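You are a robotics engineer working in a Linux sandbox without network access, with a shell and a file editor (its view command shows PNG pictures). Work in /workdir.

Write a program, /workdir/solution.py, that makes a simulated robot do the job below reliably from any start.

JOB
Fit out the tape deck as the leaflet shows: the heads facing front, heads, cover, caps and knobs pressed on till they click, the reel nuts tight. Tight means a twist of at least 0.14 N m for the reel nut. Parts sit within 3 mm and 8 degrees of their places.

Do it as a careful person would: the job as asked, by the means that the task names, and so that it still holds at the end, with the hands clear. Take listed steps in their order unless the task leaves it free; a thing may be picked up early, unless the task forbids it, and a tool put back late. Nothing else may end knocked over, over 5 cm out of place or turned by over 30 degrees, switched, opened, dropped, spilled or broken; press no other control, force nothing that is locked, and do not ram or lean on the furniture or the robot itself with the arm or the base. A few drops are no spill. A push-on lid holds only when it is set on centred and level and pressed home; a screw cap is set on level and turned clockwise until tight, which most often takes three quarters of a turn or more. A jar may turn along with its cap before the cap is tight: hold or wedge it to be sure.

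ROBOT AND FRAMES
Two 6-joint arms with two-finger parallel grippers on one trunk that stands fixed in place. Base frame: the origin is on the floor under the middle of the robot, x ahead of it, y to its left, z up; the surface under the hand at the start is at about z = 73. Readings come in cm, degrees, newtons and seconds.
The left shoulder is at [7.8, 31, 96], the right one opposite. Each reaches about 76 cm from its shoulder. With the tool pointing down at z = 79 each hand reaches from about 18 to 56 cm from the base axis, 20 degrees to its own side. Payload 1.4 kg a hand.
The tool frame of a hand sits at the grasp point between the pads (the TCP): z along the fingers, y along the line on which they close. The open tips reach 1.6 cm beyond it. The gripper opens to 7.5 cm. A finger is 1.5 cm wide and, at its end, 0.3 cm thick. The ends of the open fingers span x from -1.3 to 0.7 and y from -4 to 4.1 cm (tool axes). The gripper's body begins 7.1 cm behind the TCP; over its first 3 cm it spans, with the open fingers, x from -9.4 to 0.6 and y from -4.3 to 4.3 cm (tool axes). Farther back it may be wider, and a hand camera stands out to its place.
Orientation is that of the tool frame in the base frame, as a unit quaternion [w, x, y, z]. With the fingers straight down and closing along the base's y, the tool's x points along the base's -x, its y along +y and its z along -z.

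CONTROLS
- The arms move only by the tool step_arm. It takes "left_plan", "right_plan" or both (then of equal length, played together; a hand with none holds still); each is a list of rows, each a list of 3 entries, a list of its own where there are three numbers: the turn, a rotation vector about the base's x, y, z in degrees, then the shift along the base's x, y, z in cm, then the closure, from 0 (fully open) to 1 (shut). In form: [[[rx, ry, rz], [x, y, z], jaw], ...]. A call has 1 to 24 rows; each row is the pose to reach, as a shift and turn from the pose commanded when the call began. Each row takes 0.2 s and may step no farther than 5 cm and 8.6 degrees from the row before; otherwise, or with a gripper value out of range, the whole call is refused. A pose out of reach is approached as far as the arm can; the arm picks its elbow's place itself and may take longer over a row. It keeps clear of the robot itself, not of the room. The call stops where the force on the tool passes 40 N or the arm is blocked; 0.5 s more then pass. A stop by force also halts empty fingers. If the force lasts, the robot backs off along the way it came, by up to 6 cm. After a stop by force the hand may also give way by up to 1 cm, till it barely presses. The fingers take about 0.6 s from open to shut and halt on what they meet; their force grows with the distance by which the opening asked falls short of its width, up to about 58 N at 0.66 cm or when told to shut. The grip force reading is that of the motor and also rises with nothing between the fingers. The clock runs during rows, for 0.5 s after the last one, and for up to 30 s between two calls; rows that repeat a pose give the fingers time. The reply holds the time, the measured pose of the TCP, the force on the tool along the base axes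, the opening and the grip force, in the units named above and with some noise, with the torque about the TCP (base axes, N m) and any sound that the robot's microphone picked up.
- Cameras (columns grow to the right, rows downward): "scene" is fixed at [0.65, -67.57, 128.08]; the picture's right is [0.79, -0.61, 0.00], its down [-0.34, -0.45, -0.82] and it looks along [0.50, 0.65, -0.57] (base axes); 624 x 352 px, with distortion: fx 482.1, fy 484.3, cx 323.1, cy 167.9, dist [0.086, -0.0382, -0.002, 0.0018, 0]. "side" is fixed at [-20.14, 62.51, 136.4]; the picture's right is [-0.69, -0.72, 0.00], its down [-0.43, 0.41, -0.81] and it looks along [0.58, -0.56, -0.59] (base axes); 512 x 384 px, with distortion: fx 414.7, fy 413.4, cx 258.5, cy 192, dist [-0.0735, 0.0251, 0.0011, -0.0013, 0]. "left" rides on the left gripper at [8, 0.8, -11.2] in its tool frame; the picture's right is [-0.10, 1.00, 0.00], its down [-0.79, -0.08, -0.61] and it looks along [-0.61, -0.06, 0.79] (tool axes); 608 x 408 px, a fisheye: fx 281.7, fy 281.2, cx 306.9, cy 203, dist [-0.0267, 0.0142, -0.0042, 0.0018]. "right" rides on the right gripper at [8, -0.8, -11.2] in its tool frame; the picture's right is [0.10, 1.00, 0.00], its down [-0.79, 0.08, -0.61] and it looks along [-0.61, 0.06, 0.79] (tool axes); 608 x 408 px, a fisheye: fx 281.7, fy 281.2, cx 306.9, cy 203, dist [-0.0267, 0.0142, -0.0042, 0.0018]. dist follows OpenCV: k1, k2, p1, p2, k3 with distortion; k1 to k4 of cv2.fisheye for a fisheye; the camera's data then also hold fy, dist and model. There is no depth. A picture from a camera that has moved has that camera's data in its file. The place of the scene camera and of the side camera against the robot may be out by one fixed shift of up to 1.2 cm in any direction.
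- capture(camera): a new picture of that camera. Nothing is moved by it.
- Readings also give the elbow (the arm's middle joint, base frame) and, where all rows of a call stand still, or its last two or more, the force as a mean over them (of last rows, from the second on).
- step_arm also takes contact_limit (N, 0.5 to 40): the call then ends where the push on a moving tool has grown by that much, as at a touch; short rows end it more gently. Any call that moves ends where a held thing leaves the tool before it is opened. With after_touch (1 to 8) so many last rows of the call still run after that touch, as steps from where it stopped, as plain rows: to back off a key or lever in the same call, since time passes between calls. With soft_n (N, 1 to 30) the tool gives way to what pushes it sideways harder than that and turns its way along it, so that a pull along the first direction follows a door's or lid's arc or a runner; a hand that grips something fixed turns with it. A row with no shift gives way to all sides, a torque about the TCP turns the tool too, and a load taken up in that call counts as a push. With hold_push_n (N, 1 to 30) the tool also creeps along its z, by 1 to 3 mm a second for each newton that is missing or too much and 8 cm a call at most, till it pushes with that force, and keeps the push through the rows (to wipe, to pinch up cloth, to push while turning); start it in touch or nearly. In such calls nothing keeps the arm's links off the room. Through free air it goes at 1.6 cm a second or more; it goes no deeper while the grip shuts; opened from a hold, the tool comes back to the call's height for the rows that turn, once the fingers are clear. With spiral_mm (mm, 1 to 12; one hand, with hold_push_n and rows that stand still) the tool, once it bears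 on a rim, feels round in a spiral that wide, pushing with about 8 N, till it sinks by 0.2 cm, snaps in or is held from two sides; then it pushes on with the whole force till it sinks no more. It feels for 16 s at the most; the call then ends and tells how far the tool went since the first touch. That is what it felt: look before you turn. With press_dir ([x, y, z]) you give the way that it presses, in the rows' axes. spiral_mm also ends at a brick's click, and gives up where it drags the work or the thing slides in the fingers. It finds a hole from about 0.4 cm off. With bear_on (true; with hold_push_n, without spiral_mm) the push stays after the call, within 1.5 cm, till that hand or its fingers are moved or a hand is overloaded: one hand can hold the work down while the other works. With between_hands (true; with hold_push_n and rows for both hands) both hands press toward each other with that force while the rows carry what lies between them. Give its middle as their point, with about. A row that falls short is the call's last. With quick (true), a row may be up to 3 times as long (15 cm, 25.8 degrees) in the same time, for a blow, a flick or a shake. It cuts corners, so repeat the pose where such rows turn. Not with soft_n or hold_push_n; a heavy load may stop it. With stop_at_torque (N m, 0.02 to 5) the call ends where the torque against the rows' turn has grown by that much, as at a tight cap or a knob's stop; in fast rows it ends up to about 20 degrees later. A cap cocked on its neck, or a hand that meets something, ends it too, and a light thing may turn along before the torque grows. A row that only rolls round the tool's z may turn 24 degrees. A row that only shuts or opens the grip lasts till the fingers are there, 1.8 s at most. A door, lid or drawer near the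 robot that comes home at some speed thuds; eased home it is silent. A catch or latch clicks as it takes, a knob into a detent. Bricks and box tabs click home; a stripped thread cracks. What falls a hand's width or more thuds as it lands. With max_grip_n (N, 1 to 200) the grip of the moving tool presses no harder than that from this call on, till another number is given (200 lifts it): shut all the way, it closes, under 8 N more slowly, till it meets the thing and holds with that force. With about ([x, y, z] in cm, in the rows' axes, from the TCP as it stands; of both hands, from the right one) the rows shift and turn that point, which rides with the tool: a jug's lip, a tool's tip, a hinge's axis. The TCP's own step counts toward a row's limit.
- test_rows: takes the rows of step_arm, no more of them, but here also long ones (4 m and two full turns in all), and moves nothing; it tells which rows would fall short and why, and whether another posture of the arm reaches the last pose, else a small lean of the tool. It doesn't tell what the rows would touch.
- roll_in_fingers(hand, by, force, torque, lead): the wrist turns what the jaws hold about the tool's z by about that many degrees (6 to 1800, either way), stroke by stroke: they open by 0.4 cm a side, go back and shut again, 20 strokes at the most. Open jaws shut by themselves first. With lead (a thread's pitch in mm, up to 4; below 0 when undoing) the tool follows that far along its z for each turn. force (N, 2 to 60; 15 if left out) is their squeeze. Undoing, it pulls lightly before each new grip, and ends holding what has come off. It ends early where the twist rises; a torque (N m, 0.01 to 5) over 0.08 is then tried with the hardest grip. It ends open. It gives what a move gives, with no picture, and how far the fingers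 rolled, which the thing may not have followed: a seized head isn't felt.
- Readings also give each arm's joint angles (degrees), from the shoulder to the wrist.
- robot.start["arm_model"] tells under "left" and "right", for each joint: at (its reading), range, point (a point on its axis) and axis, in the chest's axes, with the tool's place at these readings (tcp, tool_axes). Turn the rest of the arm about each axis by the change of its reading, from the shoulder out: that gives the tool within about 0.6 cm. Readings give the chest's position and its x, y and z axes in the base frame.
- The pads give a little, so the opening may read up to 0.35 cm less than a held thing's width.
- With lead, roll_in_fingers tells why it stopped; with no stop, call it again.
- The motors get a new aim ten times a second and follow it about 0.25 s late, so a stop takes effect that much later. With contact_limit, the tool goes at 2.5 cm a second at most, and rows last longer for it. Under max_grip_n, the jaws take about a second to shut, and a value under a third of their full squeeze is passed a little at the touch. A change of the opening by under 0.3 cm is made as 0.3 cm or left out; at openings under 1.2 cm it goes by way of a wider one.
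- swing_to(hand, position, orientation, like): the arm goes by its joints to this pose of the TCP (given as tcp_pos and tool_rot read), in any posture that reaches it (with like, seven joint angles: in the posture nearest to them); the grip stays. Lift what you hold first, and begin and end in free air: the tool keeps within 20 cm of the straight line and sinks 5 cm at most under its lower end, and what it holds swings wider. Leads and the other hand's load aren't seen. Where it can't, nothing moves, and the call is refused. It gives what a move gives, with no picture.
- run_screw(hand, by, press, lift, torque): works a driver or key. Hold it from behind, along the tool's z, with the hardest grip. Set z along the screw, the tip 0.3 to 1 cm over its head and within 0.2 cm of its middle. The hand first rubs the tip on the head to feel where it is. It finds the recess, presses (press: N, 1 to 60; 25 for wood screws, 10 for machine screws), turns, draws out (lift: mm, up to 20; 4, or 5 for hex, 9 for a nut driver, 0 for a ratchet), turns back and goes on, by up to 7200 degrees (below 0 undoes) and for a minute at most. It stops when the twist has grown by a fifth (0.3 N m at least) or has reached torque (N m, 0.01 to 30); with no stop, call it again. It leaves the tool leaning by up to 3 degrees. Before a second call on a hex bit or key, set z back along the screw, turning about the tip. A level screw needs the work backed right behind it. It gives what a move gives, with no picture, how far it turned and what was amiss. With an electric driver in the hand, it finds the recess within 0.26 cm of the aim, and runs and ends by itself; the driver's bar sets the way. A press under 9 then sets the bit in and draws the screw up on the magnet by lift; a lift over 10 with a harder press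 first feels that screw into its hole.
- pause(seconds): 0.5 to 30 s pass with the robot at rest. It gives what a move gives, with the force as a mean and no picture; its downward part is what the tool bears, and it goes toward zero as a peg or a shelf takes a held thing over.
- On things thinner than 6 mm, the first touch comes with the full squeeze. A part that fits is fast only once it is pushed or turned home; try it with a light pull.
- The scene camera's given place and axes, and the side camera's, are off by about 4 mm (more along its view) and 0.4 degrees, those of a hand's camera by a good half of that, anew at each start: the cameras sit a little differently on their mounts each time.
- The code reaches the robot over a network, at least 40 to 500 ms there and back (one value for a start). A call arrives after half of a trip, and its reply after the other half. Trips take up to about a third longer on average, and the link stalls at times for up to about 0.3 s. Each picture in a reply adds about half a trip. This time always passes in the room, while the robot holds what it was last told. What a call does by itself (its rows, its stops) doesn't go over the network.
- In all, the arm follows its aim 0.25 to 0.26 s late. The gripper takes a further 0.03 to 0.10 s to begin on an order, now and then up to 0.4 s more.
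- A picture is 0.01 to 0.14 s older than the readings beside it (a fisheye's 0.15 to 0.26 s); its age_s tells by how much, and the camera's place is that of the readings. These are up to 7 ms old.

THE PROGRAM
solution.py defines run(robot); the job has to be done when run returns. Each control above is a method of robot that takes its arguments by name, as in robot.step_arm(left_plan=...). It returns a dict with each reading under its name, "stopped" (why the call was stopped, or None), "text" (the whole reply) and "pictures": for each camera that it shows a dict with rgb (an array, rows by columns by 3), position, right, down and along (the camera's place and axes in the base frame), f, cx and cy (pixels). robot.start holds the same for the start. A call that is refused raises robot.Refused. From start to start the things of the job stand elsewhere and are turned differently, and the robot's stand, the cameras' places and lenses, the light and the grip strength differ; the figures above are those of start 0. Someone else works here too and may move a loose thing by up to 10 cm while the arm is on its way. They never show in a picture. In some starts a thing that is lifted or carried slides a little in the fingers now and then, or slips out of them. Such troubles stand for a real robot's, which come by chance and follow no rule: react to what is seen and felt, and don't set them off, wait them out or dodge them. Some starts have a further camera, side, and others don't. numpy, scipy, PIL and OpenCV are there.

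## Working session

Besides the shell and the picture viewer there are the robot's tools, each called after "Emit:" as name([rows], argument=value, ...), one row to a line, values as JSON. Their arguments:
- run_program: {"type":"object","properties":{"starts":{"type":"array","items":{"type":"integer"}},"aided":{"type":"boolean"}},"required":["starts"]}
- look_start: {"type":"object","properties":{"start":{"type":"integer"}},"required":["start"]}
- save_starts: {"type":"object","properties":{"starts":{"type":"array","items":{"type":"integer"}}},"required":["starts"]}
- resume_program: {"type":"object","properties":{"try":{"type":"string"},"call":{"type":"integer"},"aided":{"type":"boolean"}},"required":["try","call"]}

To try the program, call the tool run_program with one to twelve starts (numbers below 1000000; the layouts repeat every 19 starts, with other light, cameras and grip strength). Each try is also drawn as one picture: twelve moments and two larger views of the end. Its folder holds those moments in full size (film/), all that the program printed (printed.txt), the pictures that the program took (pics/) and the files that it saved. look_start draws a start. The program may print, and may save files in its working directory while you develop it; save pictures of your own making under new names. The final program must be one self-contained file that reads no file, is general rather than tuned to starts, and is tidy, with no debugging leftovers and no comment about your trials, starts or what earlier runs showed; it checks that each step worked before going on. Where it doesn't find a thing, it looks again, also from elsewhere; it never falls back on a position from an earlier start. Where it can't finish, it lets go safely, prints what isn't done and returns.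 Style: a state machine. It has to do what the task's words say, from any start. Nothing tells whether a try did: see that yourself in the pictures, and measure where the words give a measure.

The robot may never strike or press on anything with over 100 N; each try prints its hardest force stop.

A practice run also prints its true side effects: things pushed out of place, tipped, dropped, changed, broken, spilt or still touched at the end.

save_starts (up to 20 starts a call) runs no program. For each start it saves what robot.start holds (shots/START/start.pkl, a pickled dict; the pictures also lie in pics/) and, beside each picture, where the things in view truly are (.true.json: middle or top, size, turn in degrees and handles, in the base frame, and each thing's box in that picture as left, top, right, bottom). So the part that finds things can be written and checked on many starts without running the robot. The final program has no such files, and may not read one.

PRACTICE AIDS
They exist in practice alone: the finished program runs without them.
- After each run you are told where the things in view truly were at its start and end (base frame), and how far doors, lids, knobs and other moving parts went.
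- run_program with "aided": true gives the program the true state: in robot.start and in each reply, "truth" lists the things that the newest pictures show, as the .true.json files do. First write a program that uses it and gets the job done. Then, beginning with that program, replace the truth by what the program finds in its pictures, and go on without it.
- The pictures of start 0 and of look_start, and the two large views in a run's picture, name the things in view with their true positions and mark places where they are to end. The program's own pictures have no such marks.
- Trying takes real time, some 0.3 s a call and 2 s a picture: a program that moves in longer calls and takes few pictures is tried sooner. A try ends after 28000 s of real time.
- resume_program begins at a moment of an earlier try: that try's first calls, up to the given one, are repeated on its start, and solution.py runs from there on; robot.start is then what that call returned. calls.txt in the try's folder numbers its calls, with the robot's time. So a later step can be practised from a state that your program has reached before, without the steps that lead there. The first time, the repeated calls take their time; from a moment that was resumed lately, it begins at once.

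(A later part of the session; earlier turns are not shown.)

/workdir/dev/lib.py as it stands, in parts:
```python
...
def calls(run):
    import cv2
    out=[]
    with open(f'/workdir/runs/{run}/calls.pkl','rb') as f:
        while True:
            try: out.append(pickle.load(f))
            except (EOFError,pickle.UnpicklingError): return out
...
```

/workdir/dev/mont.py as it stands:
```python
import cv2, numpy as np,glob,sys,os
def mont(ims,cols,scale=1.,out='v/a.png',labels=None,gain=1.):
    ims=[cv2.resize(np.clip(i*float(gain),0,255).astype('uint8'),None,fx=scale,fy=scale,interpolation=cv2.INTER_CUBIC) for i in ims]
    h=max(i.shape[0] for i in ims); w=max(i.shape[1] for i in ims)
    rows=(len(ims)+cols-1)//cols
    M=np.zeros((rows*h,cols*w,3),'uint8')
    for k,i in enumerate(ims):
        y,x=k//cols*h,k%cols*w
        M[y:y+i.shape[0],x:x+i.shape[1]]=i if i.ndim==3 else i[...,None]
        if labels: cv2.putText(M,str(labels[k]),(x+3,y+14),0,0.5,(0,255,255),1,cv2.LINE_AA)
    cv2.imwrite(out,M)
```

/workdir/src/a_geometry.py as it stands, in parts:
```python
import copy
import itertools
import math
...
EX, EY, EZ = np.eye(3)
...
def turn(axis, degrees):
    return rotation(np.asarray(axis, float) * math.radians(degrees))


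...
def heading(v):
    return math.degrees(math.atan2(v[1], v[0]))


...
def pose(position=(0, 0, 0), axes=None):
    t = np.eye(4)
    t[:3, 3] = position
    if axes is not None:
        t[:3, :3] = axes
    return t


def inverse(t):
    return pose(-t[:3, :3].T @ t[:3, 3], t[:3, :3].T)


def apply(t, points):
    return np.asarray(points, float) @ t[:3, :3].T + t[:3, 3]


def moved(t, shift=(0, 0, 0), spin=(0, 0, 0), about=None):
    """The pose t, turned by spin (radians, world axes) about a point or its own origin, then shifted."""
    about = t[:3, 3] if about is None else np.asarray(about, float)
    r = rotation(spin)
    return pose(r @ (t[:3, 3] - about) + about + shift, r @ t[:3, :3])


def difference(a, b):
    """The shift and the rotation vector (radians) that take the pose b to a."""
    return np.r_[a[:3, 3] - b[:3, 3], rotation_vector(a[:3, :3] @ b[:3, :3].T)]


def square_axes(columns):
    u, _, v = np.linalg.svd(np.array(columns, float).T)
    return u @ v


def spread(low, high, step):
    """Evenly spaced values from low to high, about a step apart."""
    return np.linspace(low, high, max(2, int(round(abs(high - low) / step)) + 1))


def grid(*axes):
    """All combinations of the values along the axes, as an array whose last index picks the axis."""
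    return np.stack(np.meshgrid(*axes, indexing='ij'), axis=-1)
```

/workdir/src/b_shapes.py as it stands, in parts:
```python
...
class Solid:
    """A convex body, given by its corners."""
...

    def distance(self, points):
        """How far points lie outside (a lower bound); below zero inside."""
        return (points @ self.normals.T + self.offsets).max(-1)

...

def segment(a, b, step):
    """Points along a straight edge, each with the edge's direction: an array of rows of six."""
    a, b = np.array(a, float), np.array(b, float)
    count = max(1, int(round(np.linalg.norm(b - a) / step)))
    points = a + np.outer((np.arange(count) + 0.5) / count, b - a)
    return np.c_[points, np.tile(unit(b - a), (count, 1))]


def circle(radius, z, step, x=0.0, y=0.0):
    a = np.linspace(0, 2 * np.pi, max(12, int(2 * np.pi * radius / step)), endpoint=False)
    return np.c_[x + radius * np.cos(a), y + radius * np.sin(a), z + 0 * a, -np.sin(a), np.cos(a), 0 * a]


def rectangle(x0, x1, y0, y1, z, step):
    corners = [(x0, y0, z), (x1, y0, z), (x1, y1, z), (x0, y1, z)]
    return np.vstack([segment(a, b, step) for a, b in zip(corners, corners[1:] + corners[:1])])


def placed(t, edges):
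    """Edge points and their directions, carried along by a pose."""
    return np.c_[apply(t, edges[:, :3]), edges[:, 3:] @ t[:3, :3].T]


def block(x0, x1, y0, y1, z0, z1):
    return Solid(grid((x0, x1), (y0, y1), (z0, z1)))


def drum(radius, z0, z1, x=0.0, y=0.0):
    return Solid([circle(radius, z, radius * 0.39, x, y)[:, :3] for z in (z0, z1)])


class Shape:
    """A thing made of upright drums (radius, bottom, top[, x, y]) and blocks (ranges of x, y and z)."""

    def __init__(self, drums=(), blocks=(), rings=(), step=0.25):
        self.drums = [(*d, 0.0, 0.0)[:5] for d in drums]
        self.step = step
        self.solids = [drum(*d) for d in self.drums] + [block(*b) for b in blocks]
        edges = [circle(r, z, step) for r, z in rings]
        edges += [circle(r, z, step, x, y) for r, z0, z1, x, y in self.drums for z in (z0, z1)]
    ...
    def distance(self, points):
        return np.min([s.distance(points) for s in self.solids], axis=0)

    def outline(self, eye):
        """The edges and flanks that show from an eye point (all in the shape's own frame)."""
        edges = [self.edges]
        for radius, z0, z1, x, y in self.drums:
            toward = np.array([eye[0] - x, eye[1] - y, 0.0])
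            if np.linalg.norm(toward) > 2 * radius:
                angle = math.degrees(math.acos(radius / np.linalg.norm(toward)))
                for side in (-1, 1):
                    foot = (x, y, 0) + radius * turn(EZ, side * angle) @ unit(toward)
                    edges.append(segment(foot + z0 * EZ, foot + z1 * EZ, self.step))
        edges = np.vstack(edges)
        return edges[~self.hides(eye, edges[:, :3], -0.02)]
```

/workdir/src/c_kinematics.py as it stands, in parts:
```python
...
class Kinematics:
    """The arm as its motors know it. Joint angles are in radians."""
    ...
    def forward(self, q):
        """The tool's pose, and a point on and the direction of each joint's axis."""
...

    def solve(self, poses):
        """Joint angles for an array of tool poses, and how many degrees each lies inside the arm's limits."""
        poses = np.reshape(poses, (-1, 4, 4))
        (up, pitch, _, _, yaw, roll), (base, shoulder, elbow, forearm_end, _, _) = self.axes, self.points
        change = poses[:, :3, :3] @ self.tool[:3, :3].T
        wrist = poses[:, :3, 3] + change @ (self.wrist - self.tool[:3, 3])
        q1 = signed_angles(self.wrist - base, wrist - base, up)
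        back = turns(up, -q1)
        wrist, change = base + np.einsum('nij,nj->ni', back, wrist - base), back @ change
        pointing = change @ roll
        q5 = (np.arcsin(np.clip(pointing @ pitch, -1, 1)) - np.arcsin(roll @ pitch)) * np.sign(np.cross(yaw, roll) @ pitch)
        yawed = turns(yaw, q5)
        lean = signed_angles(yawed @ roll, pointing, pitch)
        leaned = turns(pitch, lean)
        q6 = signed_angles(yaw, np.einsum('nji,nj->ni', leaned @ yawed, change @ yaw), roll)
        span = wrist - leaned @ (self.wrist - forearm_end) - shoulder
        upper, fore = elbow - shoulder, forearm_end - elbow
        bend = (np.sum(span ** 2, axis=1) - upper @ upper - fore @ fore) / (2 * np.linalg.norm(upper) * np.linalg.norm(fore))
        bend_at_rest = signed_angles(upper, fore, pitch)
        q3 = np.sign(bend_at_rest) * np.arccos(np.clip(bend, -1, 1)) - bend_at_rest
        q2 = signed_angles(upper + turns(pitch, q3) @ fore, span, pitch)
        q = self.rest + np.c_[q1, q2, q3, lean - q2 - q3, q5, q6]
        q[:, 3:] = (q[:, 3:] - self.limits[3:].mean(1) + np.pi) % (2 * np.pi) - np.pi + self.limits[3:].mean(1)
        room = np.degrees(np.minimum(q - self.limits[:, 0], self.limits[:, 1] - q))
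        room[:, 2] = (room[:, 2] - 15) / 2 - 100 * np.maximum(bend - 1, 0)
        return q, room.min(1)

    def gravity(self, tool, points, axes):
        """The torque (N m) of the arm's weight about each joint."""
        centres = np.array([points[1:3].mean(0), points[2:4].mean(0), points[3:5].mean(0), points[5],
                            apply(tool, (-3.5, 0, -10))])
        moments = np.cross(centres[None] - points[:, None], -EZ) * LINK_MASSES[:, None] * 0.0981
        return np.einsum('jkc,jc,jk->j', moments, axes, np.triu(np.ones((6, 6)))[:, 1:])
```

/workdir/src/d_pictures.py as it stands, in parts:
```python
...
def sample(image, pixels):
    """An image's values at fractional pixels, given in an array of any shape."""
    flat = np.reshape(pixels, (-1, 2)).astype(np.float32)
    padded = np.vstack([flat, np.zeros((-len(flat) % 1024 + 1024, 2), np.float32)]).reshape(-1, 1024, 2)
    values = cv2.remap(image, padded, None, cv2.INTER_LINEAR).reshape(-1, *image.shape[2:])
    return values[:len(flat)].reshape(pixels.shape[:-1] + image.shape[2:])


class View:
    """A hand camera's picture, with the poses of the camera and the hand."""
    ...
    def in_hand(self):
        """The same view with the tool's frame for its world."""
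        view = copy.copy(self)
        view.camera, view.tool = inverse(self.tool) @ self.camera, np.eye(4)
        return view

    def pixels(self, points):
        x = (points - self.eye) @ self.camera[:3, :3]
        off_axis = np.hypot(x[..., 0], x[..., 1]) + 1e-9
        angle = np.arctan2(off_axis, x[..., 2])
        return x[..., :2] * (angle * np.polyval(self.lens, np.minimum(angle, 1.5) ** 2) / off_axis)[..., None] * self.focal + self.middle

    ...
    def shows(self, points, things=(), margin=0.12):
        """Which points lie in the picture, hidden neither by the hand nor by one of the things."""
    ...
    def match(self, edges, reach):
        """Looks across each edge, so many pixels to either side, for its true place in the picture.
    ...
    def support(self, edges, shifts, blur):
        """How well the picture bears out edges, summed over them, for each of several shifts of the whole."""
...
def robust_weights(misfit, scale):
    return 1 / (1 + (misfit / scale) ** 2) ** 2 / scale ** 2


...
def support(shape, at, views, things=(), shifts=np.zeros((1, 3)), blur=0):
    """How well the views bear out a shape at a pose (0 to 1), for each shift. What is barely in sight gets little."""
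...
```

View /workdir/v/a.png

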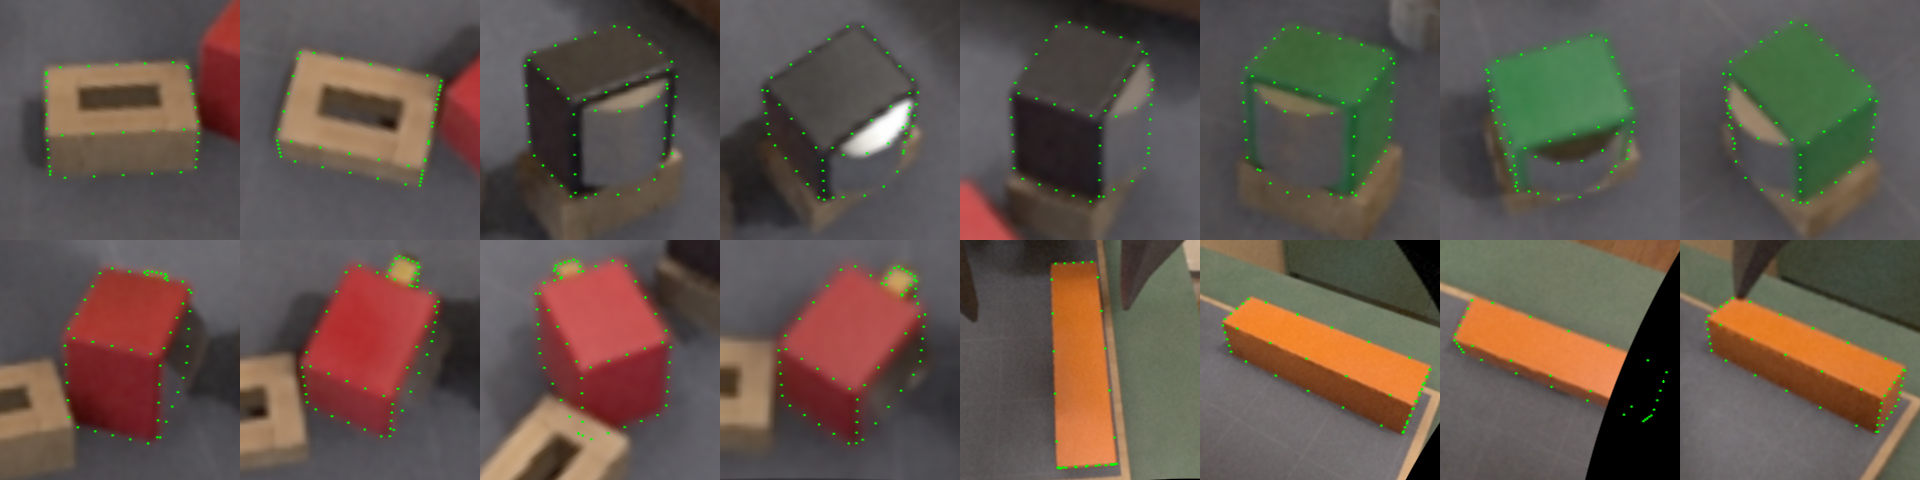

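View /workdir/v/b.png

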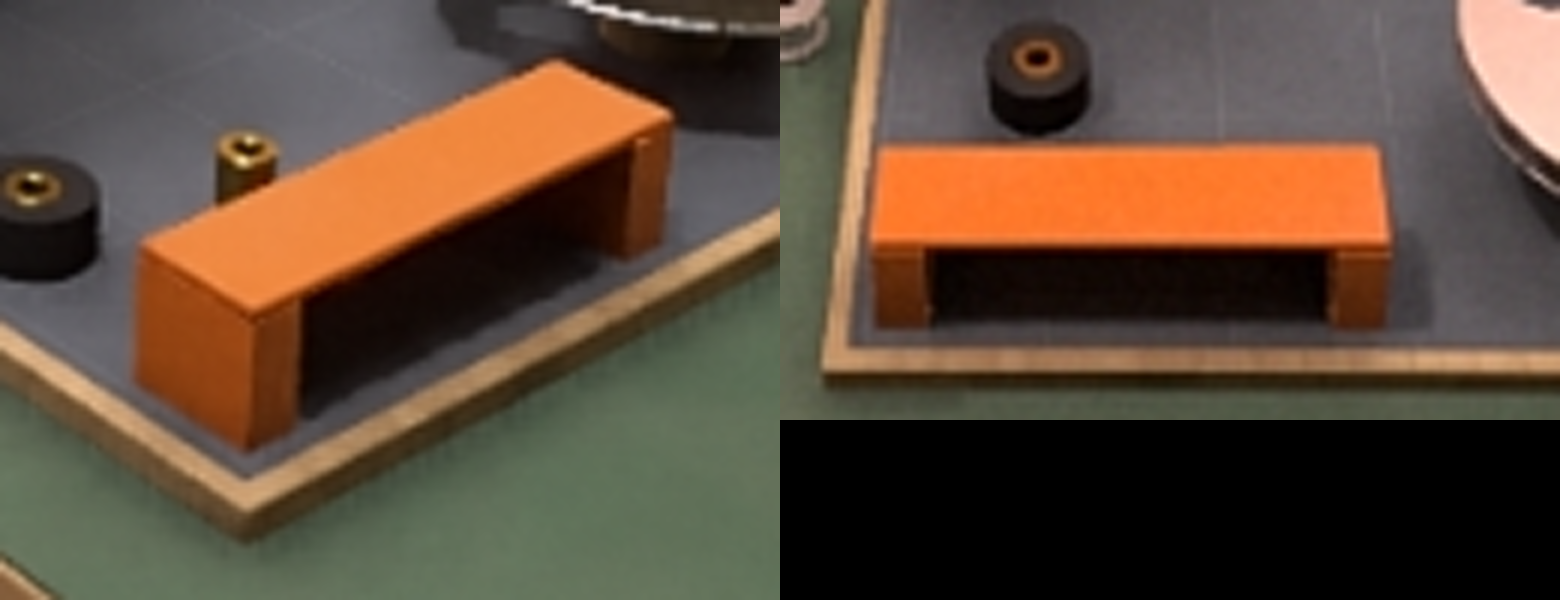

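```bash
cd /workdir
python - <<'E'
s=open('src/b_shapes.py').read()
s=s.replace("return np.c_[apply(t, edges[:, :3]), edges[:, 3:] @ t[:3, :3].T]","return np.c_[apply(t, edges[:, :3]), edges[:, 3:6] @ t[:3, :3].T, edges[:, 6:]]")
old=s[s.index("class Shape:"):s.index("    def outline")]
new='''class Body:
    """A union of convex solids, with points spread over its skin."""

    def __init__(self, solids, skin):
        self.solids = solids
        corners = np.vstack([s.corners for s in solids])
        self.skin = np.vstack([corners, skin])
        self.low, self.high = corners.min(0), corners.max(0)
        self.centre = (self.low + self.high) / 2
        self.radius = np.linalg.norm(corners - self.centre, axis=1).max()
        self.normals, self.offsets = np.vstack([s.normals for s in solids]), np.concatenate([s.offsets for s in solids])
        self.firsts = np.cumsum([0] + [len(s.offsets) for s in solids[:-1]])

    def hides(self, eye, points, margin):
        """Whether the body, grown by a margin, stands between the eye and each point."""
        slope = (points - eye) @ self.normals.T + 1e-9
        crossing = (margin - self.normals @ eye - self.offsets) / slope
        entry = np.maximum.reduceat(np.where(slope < 0, crossing, 0), self.firsts, axis=1)
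        leaving = np.minimum.reduceat(np.where(slope > 0, crossing, 1), self.firsts, axis=1)
        return (entry < leaving.clip(max=1)).any(1)

    def distances(self, points):
        """How far each point lies outside each solid (a lower bound); below zero inside."""
        return np.maximum.reduceat(points @ self.normals.T + self.offsets, self.firsts, axis=1)


class Shape(Body):
    """A thing made of upright drums (radius, bottom, top[, x, y]) and blocks (ranges of x, y and z)."""

    def __init__(self, drums=(), blocks=(), rings=(), step=0.25):
        self.drums = [(*d, 0.0, 0.0)[:5] for d in drums]
        self.step = step
        edges = [circle(r, z, step, x, y) for r, z0, z1, x, y in self.drums for z in (z0, z1)]
        for x0, x1, y0, y1, z0, z1 in blocks:
            edges += [rectangle(x0, x1, y0, y1, z, step) for z in (z0, z1)]
            edges += [segment((x, y, z0), (x, y, z1), step) for x in (x0, x1) for y in (y0, y1)]
        waists = [circle(r, z, 0.5, x, y) for r, z0, z1, x, y in self.drums for z in spread(z0, z1, 0.6)[1:-1]]
        super().__init__([drum(*d) for d in self.drums] + [block(*b) for b in blocks], np.vstack(edges + waists)[::2, :3])
        self.edges = np.vstack(edges + [circle(r, z, step) for r, z in rings])

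'''
s=s.replace(old,new)
a=s.index("    def distance(self, points):\n        \"\"\"How far points lie outside (a"); b=s.index("def segment(")
s=s[:a].rstrip()+"\n\n\n"+s[b:]
open('src/b_shapes.py','w').write(s)
E
cat > src/e_scene.py <<'E'


# ---------------------------------------------------------------------------------------------- the things

# The world frame lies in the middle of the mat's top: x to the robot's right, y away from it, z up.
# The deck's frame lies in the middle of its plate: x to the right as seen from its front, y to its back.

MAT_HEIGHT = 73.9  # roughly, in the robot's base frame
MAT_INNER, MAT_OUTER = (42.38, 14.85), (42.92, 15.43)
TABLE_Z, PLATE_Z = -0.9, 5.0
PLATE = (17.0, 12.49)

SLOTS = [(-3.4, -5.2), (0.0, -5.2), (3.4, -5.2)]
CAPSTAN, PINCH_POST, GUIDE_POSTS = (9.4, -4.6), (9.4, -7.2), [(-14.0, -4.5), (14.2, -4.5)]
KNOB_POSTS = [(-5.0, -10.2), (-9.5, -10.2), (-14.0, -10.2)]
SPINDLES = [(-8.5, 5.0), (8.5, 5.0)]
POSTS = [(CAPSTAN, 2.2), (PINCH_POST, 3.2)] + [(p, 3.2) for p in GUIDE_POSTS] + [(p, 1.5) for p in KNOB_POSTS]

DECK = Shape(drums=[d for p, top in POSTS for d in ((0.65, 0, 0.4, *p), (0.3, 0.4, top, *p))]
             + [d for p in SPINDLES for d in ((1.2, 0, 0.3, *p), (0.38, 0.3, 4.7, *p))]
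             + [(0.25, 0, 1.8, x, -5.2) for x in (-6, 6)],
             blocks=[(-17.6, 17.6, -13.1, 13.1, -5, -0.05), (-5.05, 5.05, -6.2, -4.2, 0, 0.79),
                     (-0.7, 5.3, -11.5, -10.1, 0, 0.6)], step=0.5)
MAT = Shape(blocks=[(-MAT_OUTER[0], MAT_OUTER[0], -MAT_OUTER[1], MAT_OUTER[1], TABLE_Z, 0)], step=1.0)
HOLDER = Shape(blocks=[(-1.2, 1.2, -0.8, 0.8, 0, 1.0)])
HEAD = Shape(drums=[(0.93, 0.15, 1.8, 0, -0.26)], blocks=[(-0.98, 0.98, -0.78, 0.78, 0, 1.96), (-0.6, 0.6, -0.2, 0.2, -0.65, 0)])
COVER = Shape(blocks=[(-6.68, 6.68, -1.59, 1.59, 3.0, 3.29), (-6.68, 6.68, 1.3, 1.59, 0, 3.0),
                      (-6.68, -5.3, -1.59, 1.3, 0, 3.0), (5.3, 6.68, -1.59, 1.3, 0, 3.0)], step=0.5)
SLEEVE = Shape([(0.66, 0, 2.2)], rings=[(0.32, 2.2)])
PINCH_ROLLER = Shape([(1.49, 0.1, 1.6)], rings=[(0.66, 1.6), (0.31, 1.6)])
GUIDE_ROLLER = Shape([(1.17, 0, 0.15), (0.87, 0.15, 1.45), (1.17, 1.45, 1.6)], rings=[(0.33, 0), (0.33, 1.6)])
CAP = Shape([(0.78, 0, 1.53)])
KNOB = Shape([(1.09, 0, 1.64)])
REEL_TABLE = Shape([(1.2, 0, 1.0), (2.7, 1.0, 1.6)], rings=[(0.42, 1.6)])
REEL = Shape([(6.3, 0, 0.1), (2.2, 0.1, 1.1), (6.3, 1.1, 1.2)], rings=[(2.16, 1.2), (0.42, 1.2)], step=0.6)
NUT = Shape([(1.07, 0, 0.5), (1.47, 0.5, 1.7)], rings=[(0.42, 1.7)])


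@dataclass(eq=False)
class Thing:
    name: str
    shape: Body
    pose: np.ndarray


def marked(edges, mix, thin=False):
    """Edges with what View.match needs to tell them from others."""
    return np.c_[edges, np.tile([*mix, thin], (len(edges), 1))]


def mat_marks():
    (x, y), (outer_x, outer_y), bright = MAT_INNER, MAT_OUTER, np.ones(3) / 3
    lines = [segment((4.928 * k, -14, 0), (4.928 * k, 14, 0), 1.5) for k in range(-8, 9)]
    lines += [segment((-42, 4.812 * k, 0), (42, 4.812 * k, 0), 1.5) for k in range(-2, 3)]
    return (marked(rectangle(-x, x, -y, y, 0, 0.7), (-0.8, -0.2, 0.3)),
            marked(rectangle(-outer_x, outer_x, -outer_y, outer_y, 0, 0.7), (1, -0.5, 0)),
            marked(np.vstack(lines), bright, thin=True))


def deck_marks():
    (x, y), bright = PLATE, np.ones(3) / 3
    marks = [marked(rectangle(-x, x, -y, y, 0, 0.55), bright), marked(segment((-16, -3, 0), (16, -3, 0), 1), bright)]
    marks += [marked(circle(6.58, 0, 0.8, *p), -bright, thin=True) for p in SPINDLES]
    marks += [marked(circle(1.19, 0.15, 0.6, *p), -bright) for p in SPINDLES]
    for (x, y), ink in zip(SLOTS, (-bright, (0, -0.6, -0.4), (-1, 0, 0))):
        marks.append(marked(rectangle(x - 1.51, x + 1.51, -8.41, -7.38, 0, 0.35), ink))
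        marks.append(marked(rectangle(x - 0.63, x + 0.63, y - 0.23, y + 0.23, 0.8, 0.35), -bright))
    return np.vstack(marks)


MAT_RIM, MAT_EDGE, MAT_LINES = mat_marks()
DECK_MARKS = deck_marks()


# ---------------------------------------------------------------------------------------------- the hand

FULL_OPENING = 7.5
TIP = np.array([0.1, 0.0, 1.5])  # between the ends of the fingers, in the tool's frame
# A finger's cross-sections: z, the far end of its x range, and its inner and outer face beyond the opening's edge
FINGER = [(1.55, -0.45, 0.0, 0.3), (-1.2, -2.9, 0.08, 0.8), (-5.1, -6.4, 0.25, 2.45), (-7.1, -9.4, 0.25, 2.5)]
FINGER_NEAR = 0.7
FINGER_EDGES = [((-1.19, -0.02, 0.7), (-4.14, 0.16, -2.6)), ((0.68, 2.44, -5.1), (0.66, 1.13, -1.9)),
                ((0.68, 0.74, -0.9), (0.7, 0.39, 1.0)), ((0.6, 0.06, 1.42), (0.6, 0.24, 1.42))]


def ridges(solid, step):
    """Points along all lines between a solid's corners, which include its edges."""
    return np.vstack([segment(a, b, step)[:, :3] for a, b in itertools.combinations(solid.corners, 2)])


def hand_at(opening):
    """The fingers, the gripper's body and motor, and the camera on its stalk, in the tool's frame."""
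    return hand_body(round(opening * 20) / 20)


@functools.cache
def hand_body(opening):
    def section(side, z, far, inner, outer):
        return grid((far, FINGER_NEAR), side * (opening / 2 + np.array([inner, outer])), (z,))

    solids = [Solid([section(side, *a), section(side, *b)]) for a, b in zip(FINGER, FINGER[1:]) for side in (-1, 1)]
    solids += [block(-9.4, 0.7, -4.3, 4.3, -10.1, -6.3), drum(3.2, -20, -10.1, -4.4), block(-2, 7.5, -1.3, 1.3, -13.4, -11.9),
               block(7.4, 10.2, -2.0, 2.0, -13.7, -11.4)]
    return Body(solids, np.vstack([ridges(s, 2.0) for s in solids[:6]]))


def finger_edges(opening):
    return np.vstack([segment(*(np.array(ends) + EY * opening / 2) * (1, side, 1), 0.15)
                      for ends in FINGER_EDGES for side in (-1, 1)])
E
sed -i 's/^import itertools/import functools\nimport itertools/' src/a_geometry.py
cat > src/f_calibration.py <<'E'


# ---------------------------------------------------------------------------------------------- calibration

DEGREE = math.radians(1)


def cross_matrix(v):
    return np.cross(np.eye(3), v)


class Calibration:
    """Where hand and camera truly are in the world, learnt from pictures of the mat and the deck.

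    The errors are the joints' offsets, their give under the arm's weight, and a shift and spin of the arm's foot.
    """

    USUAL = np.r_[np.zeros(6), np.array([0, 0.05, 0.2, 0.3, 0.9, 0]) * DEGREE, np.zeros(6)]
    DOUBT = np.r_[np.array([1.5, 1.5, 1.5, 2, 1.5, 4, 0.01, 0.06, 0.15, 0.3, 0.6, 0.01]) * DEGREE,
                  2, 2, 0.8, DEGREE, DEGREE, 4 * DEGREE]
    SCATTER = np.diag(np.repeat([0.05, 0.1 * DEGREE], 3) ** 2)  # what the errors don't explain of a camera's pose

    def __init__(self, kinematics, mount):
        self.kinematics, self.mount = kinematics, mount
        self.restart(np.eye(4))

    def restart(self, stand):
        """Forgets all, and takes a rough pose of the base frame in the world."""
        self.stand, self.errors, self.covariance = stand, self.USUAL.copy(), np.diag(self.DOUBT ** 2)
        self.sightings, self.last = [], None

    def base(self):
        return moved(self.stand, self.errors[12:15], self.errors[15:], apply(self.stand, self.kinematics.points[0]))

    def model(self, q, load):
        """The tool's pose, and how the camera's changes with the errors."""
        base = self.base()
        tool, points, axes = self.kinematics.forward(q + self.errors[:6] + self.errors[6:12] * load)
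        tool, points, axes = base @ tool, apply(base, points), axes @ base[:3, :3].T
        eye = apply(tool, self.mount[:3, 3])
        joints = np.vstack([np.cross(axes, eye - points).T, axes.T])
        foot = np.block([[np.eye(3), cross_matrix(points[0] - eye)], [np.zeros((3, 3)), np.eye(3)]])
        return tool, np.hstack([joints, joints * load, foot])

    def load(self, q):
        return self.kinematics.gravity(*self.kinematics.forward(q))

    def remainder(self, tool):
        """What the last picture showed beyond the model, as far as it still holds at this pose."""
        if self.last is None:
            return np.zeros(6)
        change = difference(tool, self.last[0])
        return self.last[1] * math.exp(-np.sum(change[:3] ** 2) / 15 ** 2 - np.sum(change[3:] ** 2) / (30 * DEGREE) ** 2)

    def tool(self, reading):
        """The tool's true pose for a pose that the motors tell."""
        q = self.kinematics.solve(reading)[0][0]
        tool = self.model(q, self.load(q))[0]
        return moved(tool, *np.split(self.remainder(tool), 2))

    def joints(self, tools):
        """About the joint angles that the motors tell at these true poses, and the room to their limits."""
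        return self.kinematics.solve(inverse(self.base()) @ tools, self.errors[:6] + self.errors[6:12] * (0, 10, 5, 1, 0, 0))

    def reading(self, tool):
        """The pose that the motors tell when the tool is truly at this one."""
        wanted = moved(tool, *np.split(-self.remainder(tool), 2))
        reading = inverse(self.base()) @ wanted
        for _ in range(3):
            q = self.kinematics.solve(reading)[0][0]
            exact = self.base() @ self.kinematics.forward(q + self.errors[:6] + self.errors[6:12] * self.load(q))[0]
            reading = self.kinematics.forward(q)[0] @ inverse(exact) @ wanted
        return reading

    def doubt(self, reading):
        """The covariance of the camera's pose."""
        q = self.kinematics.solve(reading)[0][0]
        jacobian = self.model(q, self.load(q))[1]
        return jacobian @ self.covariance @ jacobian.T + self.SCATTER

    def learn(self, reading, camera, information):
        q = self.kinematics.solve(reading)[0][0]
        weight = information @ np.linalg.inv(np.eye(6) + self.SCATTER @ information)
        self.sightings = self.sightings[:8] + self.sightings[8:][-40:] + [(q, self.load(q), camera, weight)]
        for _ in range(3 if len(self.sightings) < 8 else 1):
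            total, pull = np.diag(self.DOUBT ** -2), (self.USUAL - self.errors) / self.DOUBT ** 2
            for angles, load, seen, weight in self.sightings:
                tool, jacobian = self.model(angles, load)
                miss = difference(seen, tool @ self.mount)
                trust = 1.0 if len(self.sightings) < 8 else min(1.0, 30 / (miss @ weight @ miss + 1e-9))
                total, pull = total + trust * jacobian.T @ weight @ jacobian, pull + trust * jacobian.T @ weight @ miss
            self.covariance = np.linalg.inv(total)
            self.errors = self.errors + self.covariance @ pull
        self.correct(reading, camera)

    def correct(self, reading, camera):
        """Notes what the model misses of a camera pose that a picture showed."""
        q = self.kinematics.solve(reading)[0][0]
        tool = self.model(q, self.load(q))[0]
        self.last = tool, difference(camera @ inverse(self.mount), tool)


def fit_mount(view, mount, opening):
    """The camera's pose in the tool's frame, from where the open fingers show, and the share of their edges found."""
    edges, own = finger_edges(opening), view.in_hand()
    own.camera = mount
    shifts = grid(*[spread(-0.4, 0.4, 0.08)] * 3).reshape(-1, 3)
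    scores = sum(own.support(part, shifts, 1.0) for part in np.array_split(edges, 12))
    motion = np.r_[-shifts[np.argmax(scores)], 0, 0, 0]
    stiffness = np.diag(np.repeat([0.2, 0.15 * DEGREE], 3) ** -2.0)
    for reach in (3, 2, 1.5, 1.5):
        own.camera = moved(mount, motion[:3], motion[3:])
        normals, weights = own.match(edges, reach)
        misfit, slope = own.misfit(edges[:, :3], normals)
        jacobian = -np.c_[slope, np.cross(edges[:, :3] - own.eye, slope)]
        weighted = jacobian.T * weights * robust_weights(misfit, reach / 2) * 0.25
        motion = motion - np.linalg.solve(weighted @ jacobian + stiffness, weighted @ misfit + stiffness @ motion)
    return moved(mount, motion[:3], motion[3:]), np.mean((weights > 0.3) & (abs(misfit) < 0.7))


@dataclass
class Fix:
    """A camera's pose as a picture shows it, with the deck's place on the mat."""
    camera: np.ndarray
    information: np.ndarray
    deck: np.ndarray
    deck_doubt: np.ndarray
    on_mat: np.ndarray  # of the bold marks in sight: how many were found, and how many there are
    on_deck: np.ndarray

    def sound(self):
        found, total = self.on_mat + self.on_deck
        return found > 30 and found > 0.5 * total


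def locate(view, doubt, things, deck=None, deck_doubt=np.eye(3)):
    """Fits the camera's pose, and the deck's x, y and heading, to the marks of mat and deck."""
    view, expected = copy.copy(view), view.camera
    outward = np.cross(MAT_EDGE[:, 3:6], EZ)
    marks = np.vstack([MAT_RIM, MAT_LINES, MAT_EDGE[np.sum((view.eye - MAT_EDGE[:, :3]) * outward, axis=1) < -1]])
    of_deck = np.zeros(len(marks), bool)
    deck_at = np.eye(4) if deck is None else deck.pose
    if deck is not None:
        marks, of_deck = np.vstack([marks, placed(deck_at, DECK_MARKS)]), np.r_[of_deck, np.ones(len(DECK_MARKS), bool)]
    range_ = np.linalg.norm(marks[:, :3] - view.eye, axis=1)
    keep = (range_ < 55) & (view.eye[2] - marks[:, 2] > 0.1 * range_) & view.shows(marks[:, :3], things, 0.2)
    marks, of_deck, range_ = marks[keep], of_deck[keep], range_[keep]
    bold = marks[:, 9] == 0
    stiffness = np.zeros((9, 9))
    stiffness[:6, :6], stiffness[6:, 6:] = np.linalg.inv(doubt), np.linalg.inv(deck_doubt)
    spread_cm = math.sqrt(np.trace(doubt[:3, :3]) + (np.trace(deck_doubt[:2, :2]) if of_deck.any() else 0))
    reach = np.clip(2.5 * view.focal[0] * (spread_cm / 22 + math.sqrt(np.trace(doubt[3:, 3:]))), 3, 16)
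    motion, information = np.zeros(9), np.zeros((9, 9))
    good = np.zeros(len(marks), bool)

    def deck_motion():
        return moved(deck_at, (*motion[6:8], 0), motion[8] * EZ) @ inverse(deck_at)

    for reach in np.r_[np.geomspace(reach, 2, 2 + int(math.log2(reach / 2) * 1.5)), 1.5] if bold.sum() > 10 else ():
        used = np.ones(len(marks), bool) if reach < 5 else bold
        now = np.where(of_deck[:, None], placed(deck_motion(), marks), marks)
        normals, weights = view.match(now[used], reach)
        for scale in np.geomspace(max(0.5, reach / 2), max(0.5, reach / 6), 4):
            points = np.where(of_deck[:, None], apply(deck_motion(), marks[:, :3]), marks[:, :3])[used]
            misfit, slope = view.misfit(points, normals)
            by_deck = np.c_[slope[:, :2], np.cross(points - deck_at[:3, 3], slope)[:, 2]] * of_deck[used, None]
            jacobian = np.c_[-slope, -np.cross(points - view.eye, slope), by_deck]
            weighted = jacobian.T * weights * robust_weights(misfit, scale) * 0.15
            information = weighted @ jacobian
            motion = motion - np.linalg.solve(information + stiffness, weighted @ misfit + stiffness @ motion)
            turned = moved(expected, motion[:3], motion[3:6])
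            normals, view.camera = normals @ view.camera[:3, :3] @ turned[:3, :3].T, turned
        good[used] = (weights > 0.3) & (abs(misfit) < 0.8)
    shared = information[:6, 6:] @ np.linalg.solve(information[6:, 6:] + stiffness[6:, 6:], information[6:, :6])
    return Fix(view.camera, information[:6, :6] - shared, deck_motion() @ deck_at, np.linalg.inv(information + stiffness)[6:, 6:],
               *(np.array([(good & bold & of).sum(), (bold & of).sum()]) for of in (~of_deck, of_deck)))


def plan_view(view, xs, ys, z, things=()):
    """The picture laid flat on a level, as colours over a grid of x and y; NaN where the level doesn't show."""
    points = grid(xs, ys, (z,)).reshape(-1, 3)
    colours = sample(view.colour, view.pixels(points))
    colours[~view.shows(points, things, 0.5)] = np.nan
    return colours.reshape(len(xs), len(ys), 3)


def find_rectangle(features, xs, ys, half, headings, band):
    """The pose of the rectangle that has the most of a feature just inside its outline and the least just outside."""
    step = xs[1] - xs[0]
    pad = int((math.hypot(*half) + band) / step) + 2
    features = np.pad(features, ((0, 0), (pad, pad), (pad, pad)), constant_values=np.nan).astype(np.float32)
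    outline = rectangle(-half[0], half[0], -half[1], half[1], 0, 2.5)
    outward = band * np.cross(outline[:, 3:], EZ)
    best = (-np.inf, None)
    for angle in headings:
        inner, outer = (np.round((outline[:, :3] + s * outward) @ turn(EZ, angle).T / step).astype(int) + pad for s in (-1, 1))
        score = np.zeros((len(xs), len(ys)), np.float32)
        for (i, j, _), (k, m, _) in zip(inner, outer):
            contrast = features[:, i:i + len(xs), j:j + len(ys)] - features[:, k:k + len(xs), m:m + len(ys)]
            score += np.where(np.isnan(contrast), 0, contrast).sum(0)
        score = cv2.GaussianBlur(score, (0, 0), 0.7 * band / step)
        i, j = np.unravel_index(np.argmax(score), score.shape)
        if score[i, j] > best[0]:
            best = score[i, j], pose((xs[i], ys[j], 0), turn(EZ, angle))
    return best[1]


def find_mat(view):
    """The mat's rough pose in a view whose world is the base frame: it is the bluest large thing on the green table."""
    xs, ys = np.arange(10, 85, 0.6), np.arange(-70, 70, 0.6)
    colours = np.log(cv2.blur(plan_view(view, xs, ys, MAT_HEIGHT), (2, 2)) + 8)
    blueness, greenness = colours[..., 2] - colours[..., 1], colours[..., 1] - colours[..., 0]
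    usual = np.nanpercentile(blueness, 85)
    feature = np.clip(blueness - usual + 0.25, 0, 0.2) - np.clip(greenness - 0.05, 0, 0.1) * (blueness < usual - 0.2)
    return pose((0, 0, MAT_HEIGHT)) @ find_rectangle(feature[None], xs, ys, MAT_OUTER, np.arange(-106, -73, 2), 1.5)


def find_deck(views):
    """The deck's rough pose: its plate is a bright rectangle, whose printed labels tell its front."""
    xs, ys = np.arange(-36, 36, 0.5), np.arange(-30, 30, 0.5)
    plans = np.log(np.array([plan_view(v, xs, ys, PLATE_Z).mean(2) for v in views]) + 8)
    bright = np.array([np.clip(p - np.nanpercentile(p, 95) + 0.7, 0, 0.35) for p in plans if np.isfinite(p).any()])
    at = pose((0, 0, PLATE_Z)) @ find_rectangle(bright, xs, ys, PLATE, np.arange(0, 180, 2), 0.8)
    shifts = grid(spread(-1.2, 1.2, 0.1), spread(-1.2, 1.2, 0.1), (0,)).reshape(-1, 3)
    choices = []
    for angle in np.r_[-2:2.1:0.5, 178:182.1:0.5]:
        marks = placed(at @ pose(axes=turn(EZ, angle)), DECK_MARKS)
        scores = np.zeros(len(shifts))
        for view in views:
            for part in np.array_split(marks[view.shows(marks[:, :3])], 10):
                scores += view.support(part, shifts, 1.0) if len(part) else 0
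        choices.append((scores.max(), pose(shifts[np.argmax(scores)]) @ at @ pose(axes=turn(EZ, angle))))
    return max(choices, key=lambda c: c[0])[1]
E
python - <<'E'
s=open('src/c_kinematics.py').read()
s=s.replace('''    def solve(self, poses):
        """Joint angles for an array of tool poses, and how many degrees each lies inside the arm's limits."""''','''    def solve(self, poses, offsets=0.0):
        """Joint angles (less offsets) for an array of tool poses, and how many degrees each keeps from the arm's limits."""''')
s=s.replace("q = self.rest + np.c_[q1, q2, q3, lean - q2 - q3, q5, q6]","q = self.rest + np.c_[q1, q2, q3, lean - q2 - q3, q5, q6] - offsets")
open('src/c_kinematics.py','w').write(s)
E
cat > dev/t_find.py <<'E'
import sys; sys.path.insert(0,'/workdir/dev')
from lib import *; load(globals(),'f')
from mont import mont
np.set_printoptions(suppress=True,precision=2,linewidth=200)
def toolp(o,side):
    q=o[side+'_tool_rot']; return pose(o[side+'_tcp_pos'],Rotation.from_quat(q[1:]+q[:1]).as_matrix())
def campose(p): return pose(p['position'],square_axes([p['right'],p['down'],p['along']]))
def survey(d,verbose=False):
    st,log=pickle.load(open(d,'rb')); out=[]; cal={}; t0=time.time(); first=[]; seqs={}
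    for side in ('left','right'):
        seq=[(st,st['pictures'][side])]+[(o,c['pictures'][side]) for s,o,c in log if s==side]; seq[0],seq[1]=seq[1],seq[0]; seqs[side]=seq
        K=Kinematics(st['arm_model'][side],pose(st['chest position'],square_axes(st['chest axes'])))
        o,p=seq[0]; rd=toolp(o,side); m=inverse(rd)@campose(p); v=View(p,rd@m,rd,hand_at(7.5))
        m2,sh=fit_mount(v,m,7.5); c=cal[side]=Calibration(K,m2); v.camera=rd@m2
        M=find_mat(v); c.restart(inverse(M)); v.tool=c.tool(rd); v.camera=v.tool@m2
        f=locate(v,c.doubt(rd),[Thing('d',DECK,pose((0,0,5)))]); v.camera=f.camera; v.tool=f.camera@inverse(m2); first.append(v)
        if verbose: print('  ',side,'mount',(m2-m)[:3,3],'%.2f'%sh,'mat',M[:2,3],'%.0f'%heading(M[:3,0]),f.on_mat)
        c.learn(rd,f.camera,f.information)
    deck=Thing('deck',DECK,find_deck(first)); dd=np.diag([.3,.3,.02])**2; txt=''
    for side in seqs:
        c=cal[side]
        for o,p in seqs[side]:
            rd=toolp(o,side); t=c.tool(rd); v=View(p,t@c.mount,t,hand_at(7.5)); f=locate(v,c.doubt(rd),[deck],deck,dd)
            txt+=' %d/%d+%d/%d(%.2f)'%(*f.on_mat,*f.on_deck,np.linalg.norm(f.camera[:3,3]-v.eye))
            if f.sound(): deck.pose,dd=f.deck,f.deck_doubt; c.learn(rd,f.camera,f.information); v.camera=f.camera; v.tool=f.camera@inverse(c.mount); v.side=side; out.append(v)
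            else: txt+='!!'
    if verbose: print(d,'deck',deck.pose[:2,3],'%.2f'%heading(deck.pose[:3,0]),txt,'%.1fs'%(time.time()-t0))
    return st,log,out,deck,cal
if __name__=='__main__':
    for d in sorted(glob.glob('runs/00[67]_*/log.pkl')): survey(d,True)
E
time python dev/t_find.py
```

```text
   left mount [ 0.4   0.03 -0.4 ] 0.92 mat [ 10. -70.] -106 [0 0]
   right mount [-0.04  0.03  0.18] 0.96 mat [ 10. -70.] -106 [0 0]
numpy/lib/_nanfunctions_impl.py:1406: RuntimeWarning: All-NaN slice encountered
  return _nanquantile_unchecked(
Traceback (most recent call last):
  File "/workdir/dev/t_find.py", line 30, in <module>
    for d in sorted(glob.glob('runs/00[67]_*/log.pkl')): survey(d,True)
                                                         ~~~~~~^^^^^^^^
  File "/workdir/dev/t_find.py", line 19, in survey
    deck=Thing('deck',DECK,find_deck(first)); dd=np.diag([.3,.3,.02])**2; txt=''
                           ~~~~~~~~~^^^^^^^
  File "/workdir/src/f_calibration.py", line 223, in find_deck
    at = pose((0, 0, PLATE_Z)) @ find_rectangle(bright, xs, ys, PLATE, np.arange(0, 180, 2), 0.8)
                                 ~~~~~~~~~~~~~~^^^^^^^^^^^^^^^^^^^^^^^^^^^^^^^^^^^^^^^^^^^^^^^^^^
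  File "/workdir/src/f_calibration.py", line 191, in find_rectangle
    features = np.pad(features, ((0, 0), (pad, pad), (pad, pad)), constant_values=np.nan).astype(np.float32)
               ~~~~~~^^^^^^^^^^^^^^^^^^^^^^^^^^^^^^^^^^^^^^^^^^^^^^^^^^^^^^^^^^^^^^^^^^^^
ValueError: operands could not be broadcast together with remapped shapes [original->remapped]: (3,2)  and requested shape (1,2)

real	0m1.701s
user	0m1.719s
sys	0m0.170s
```

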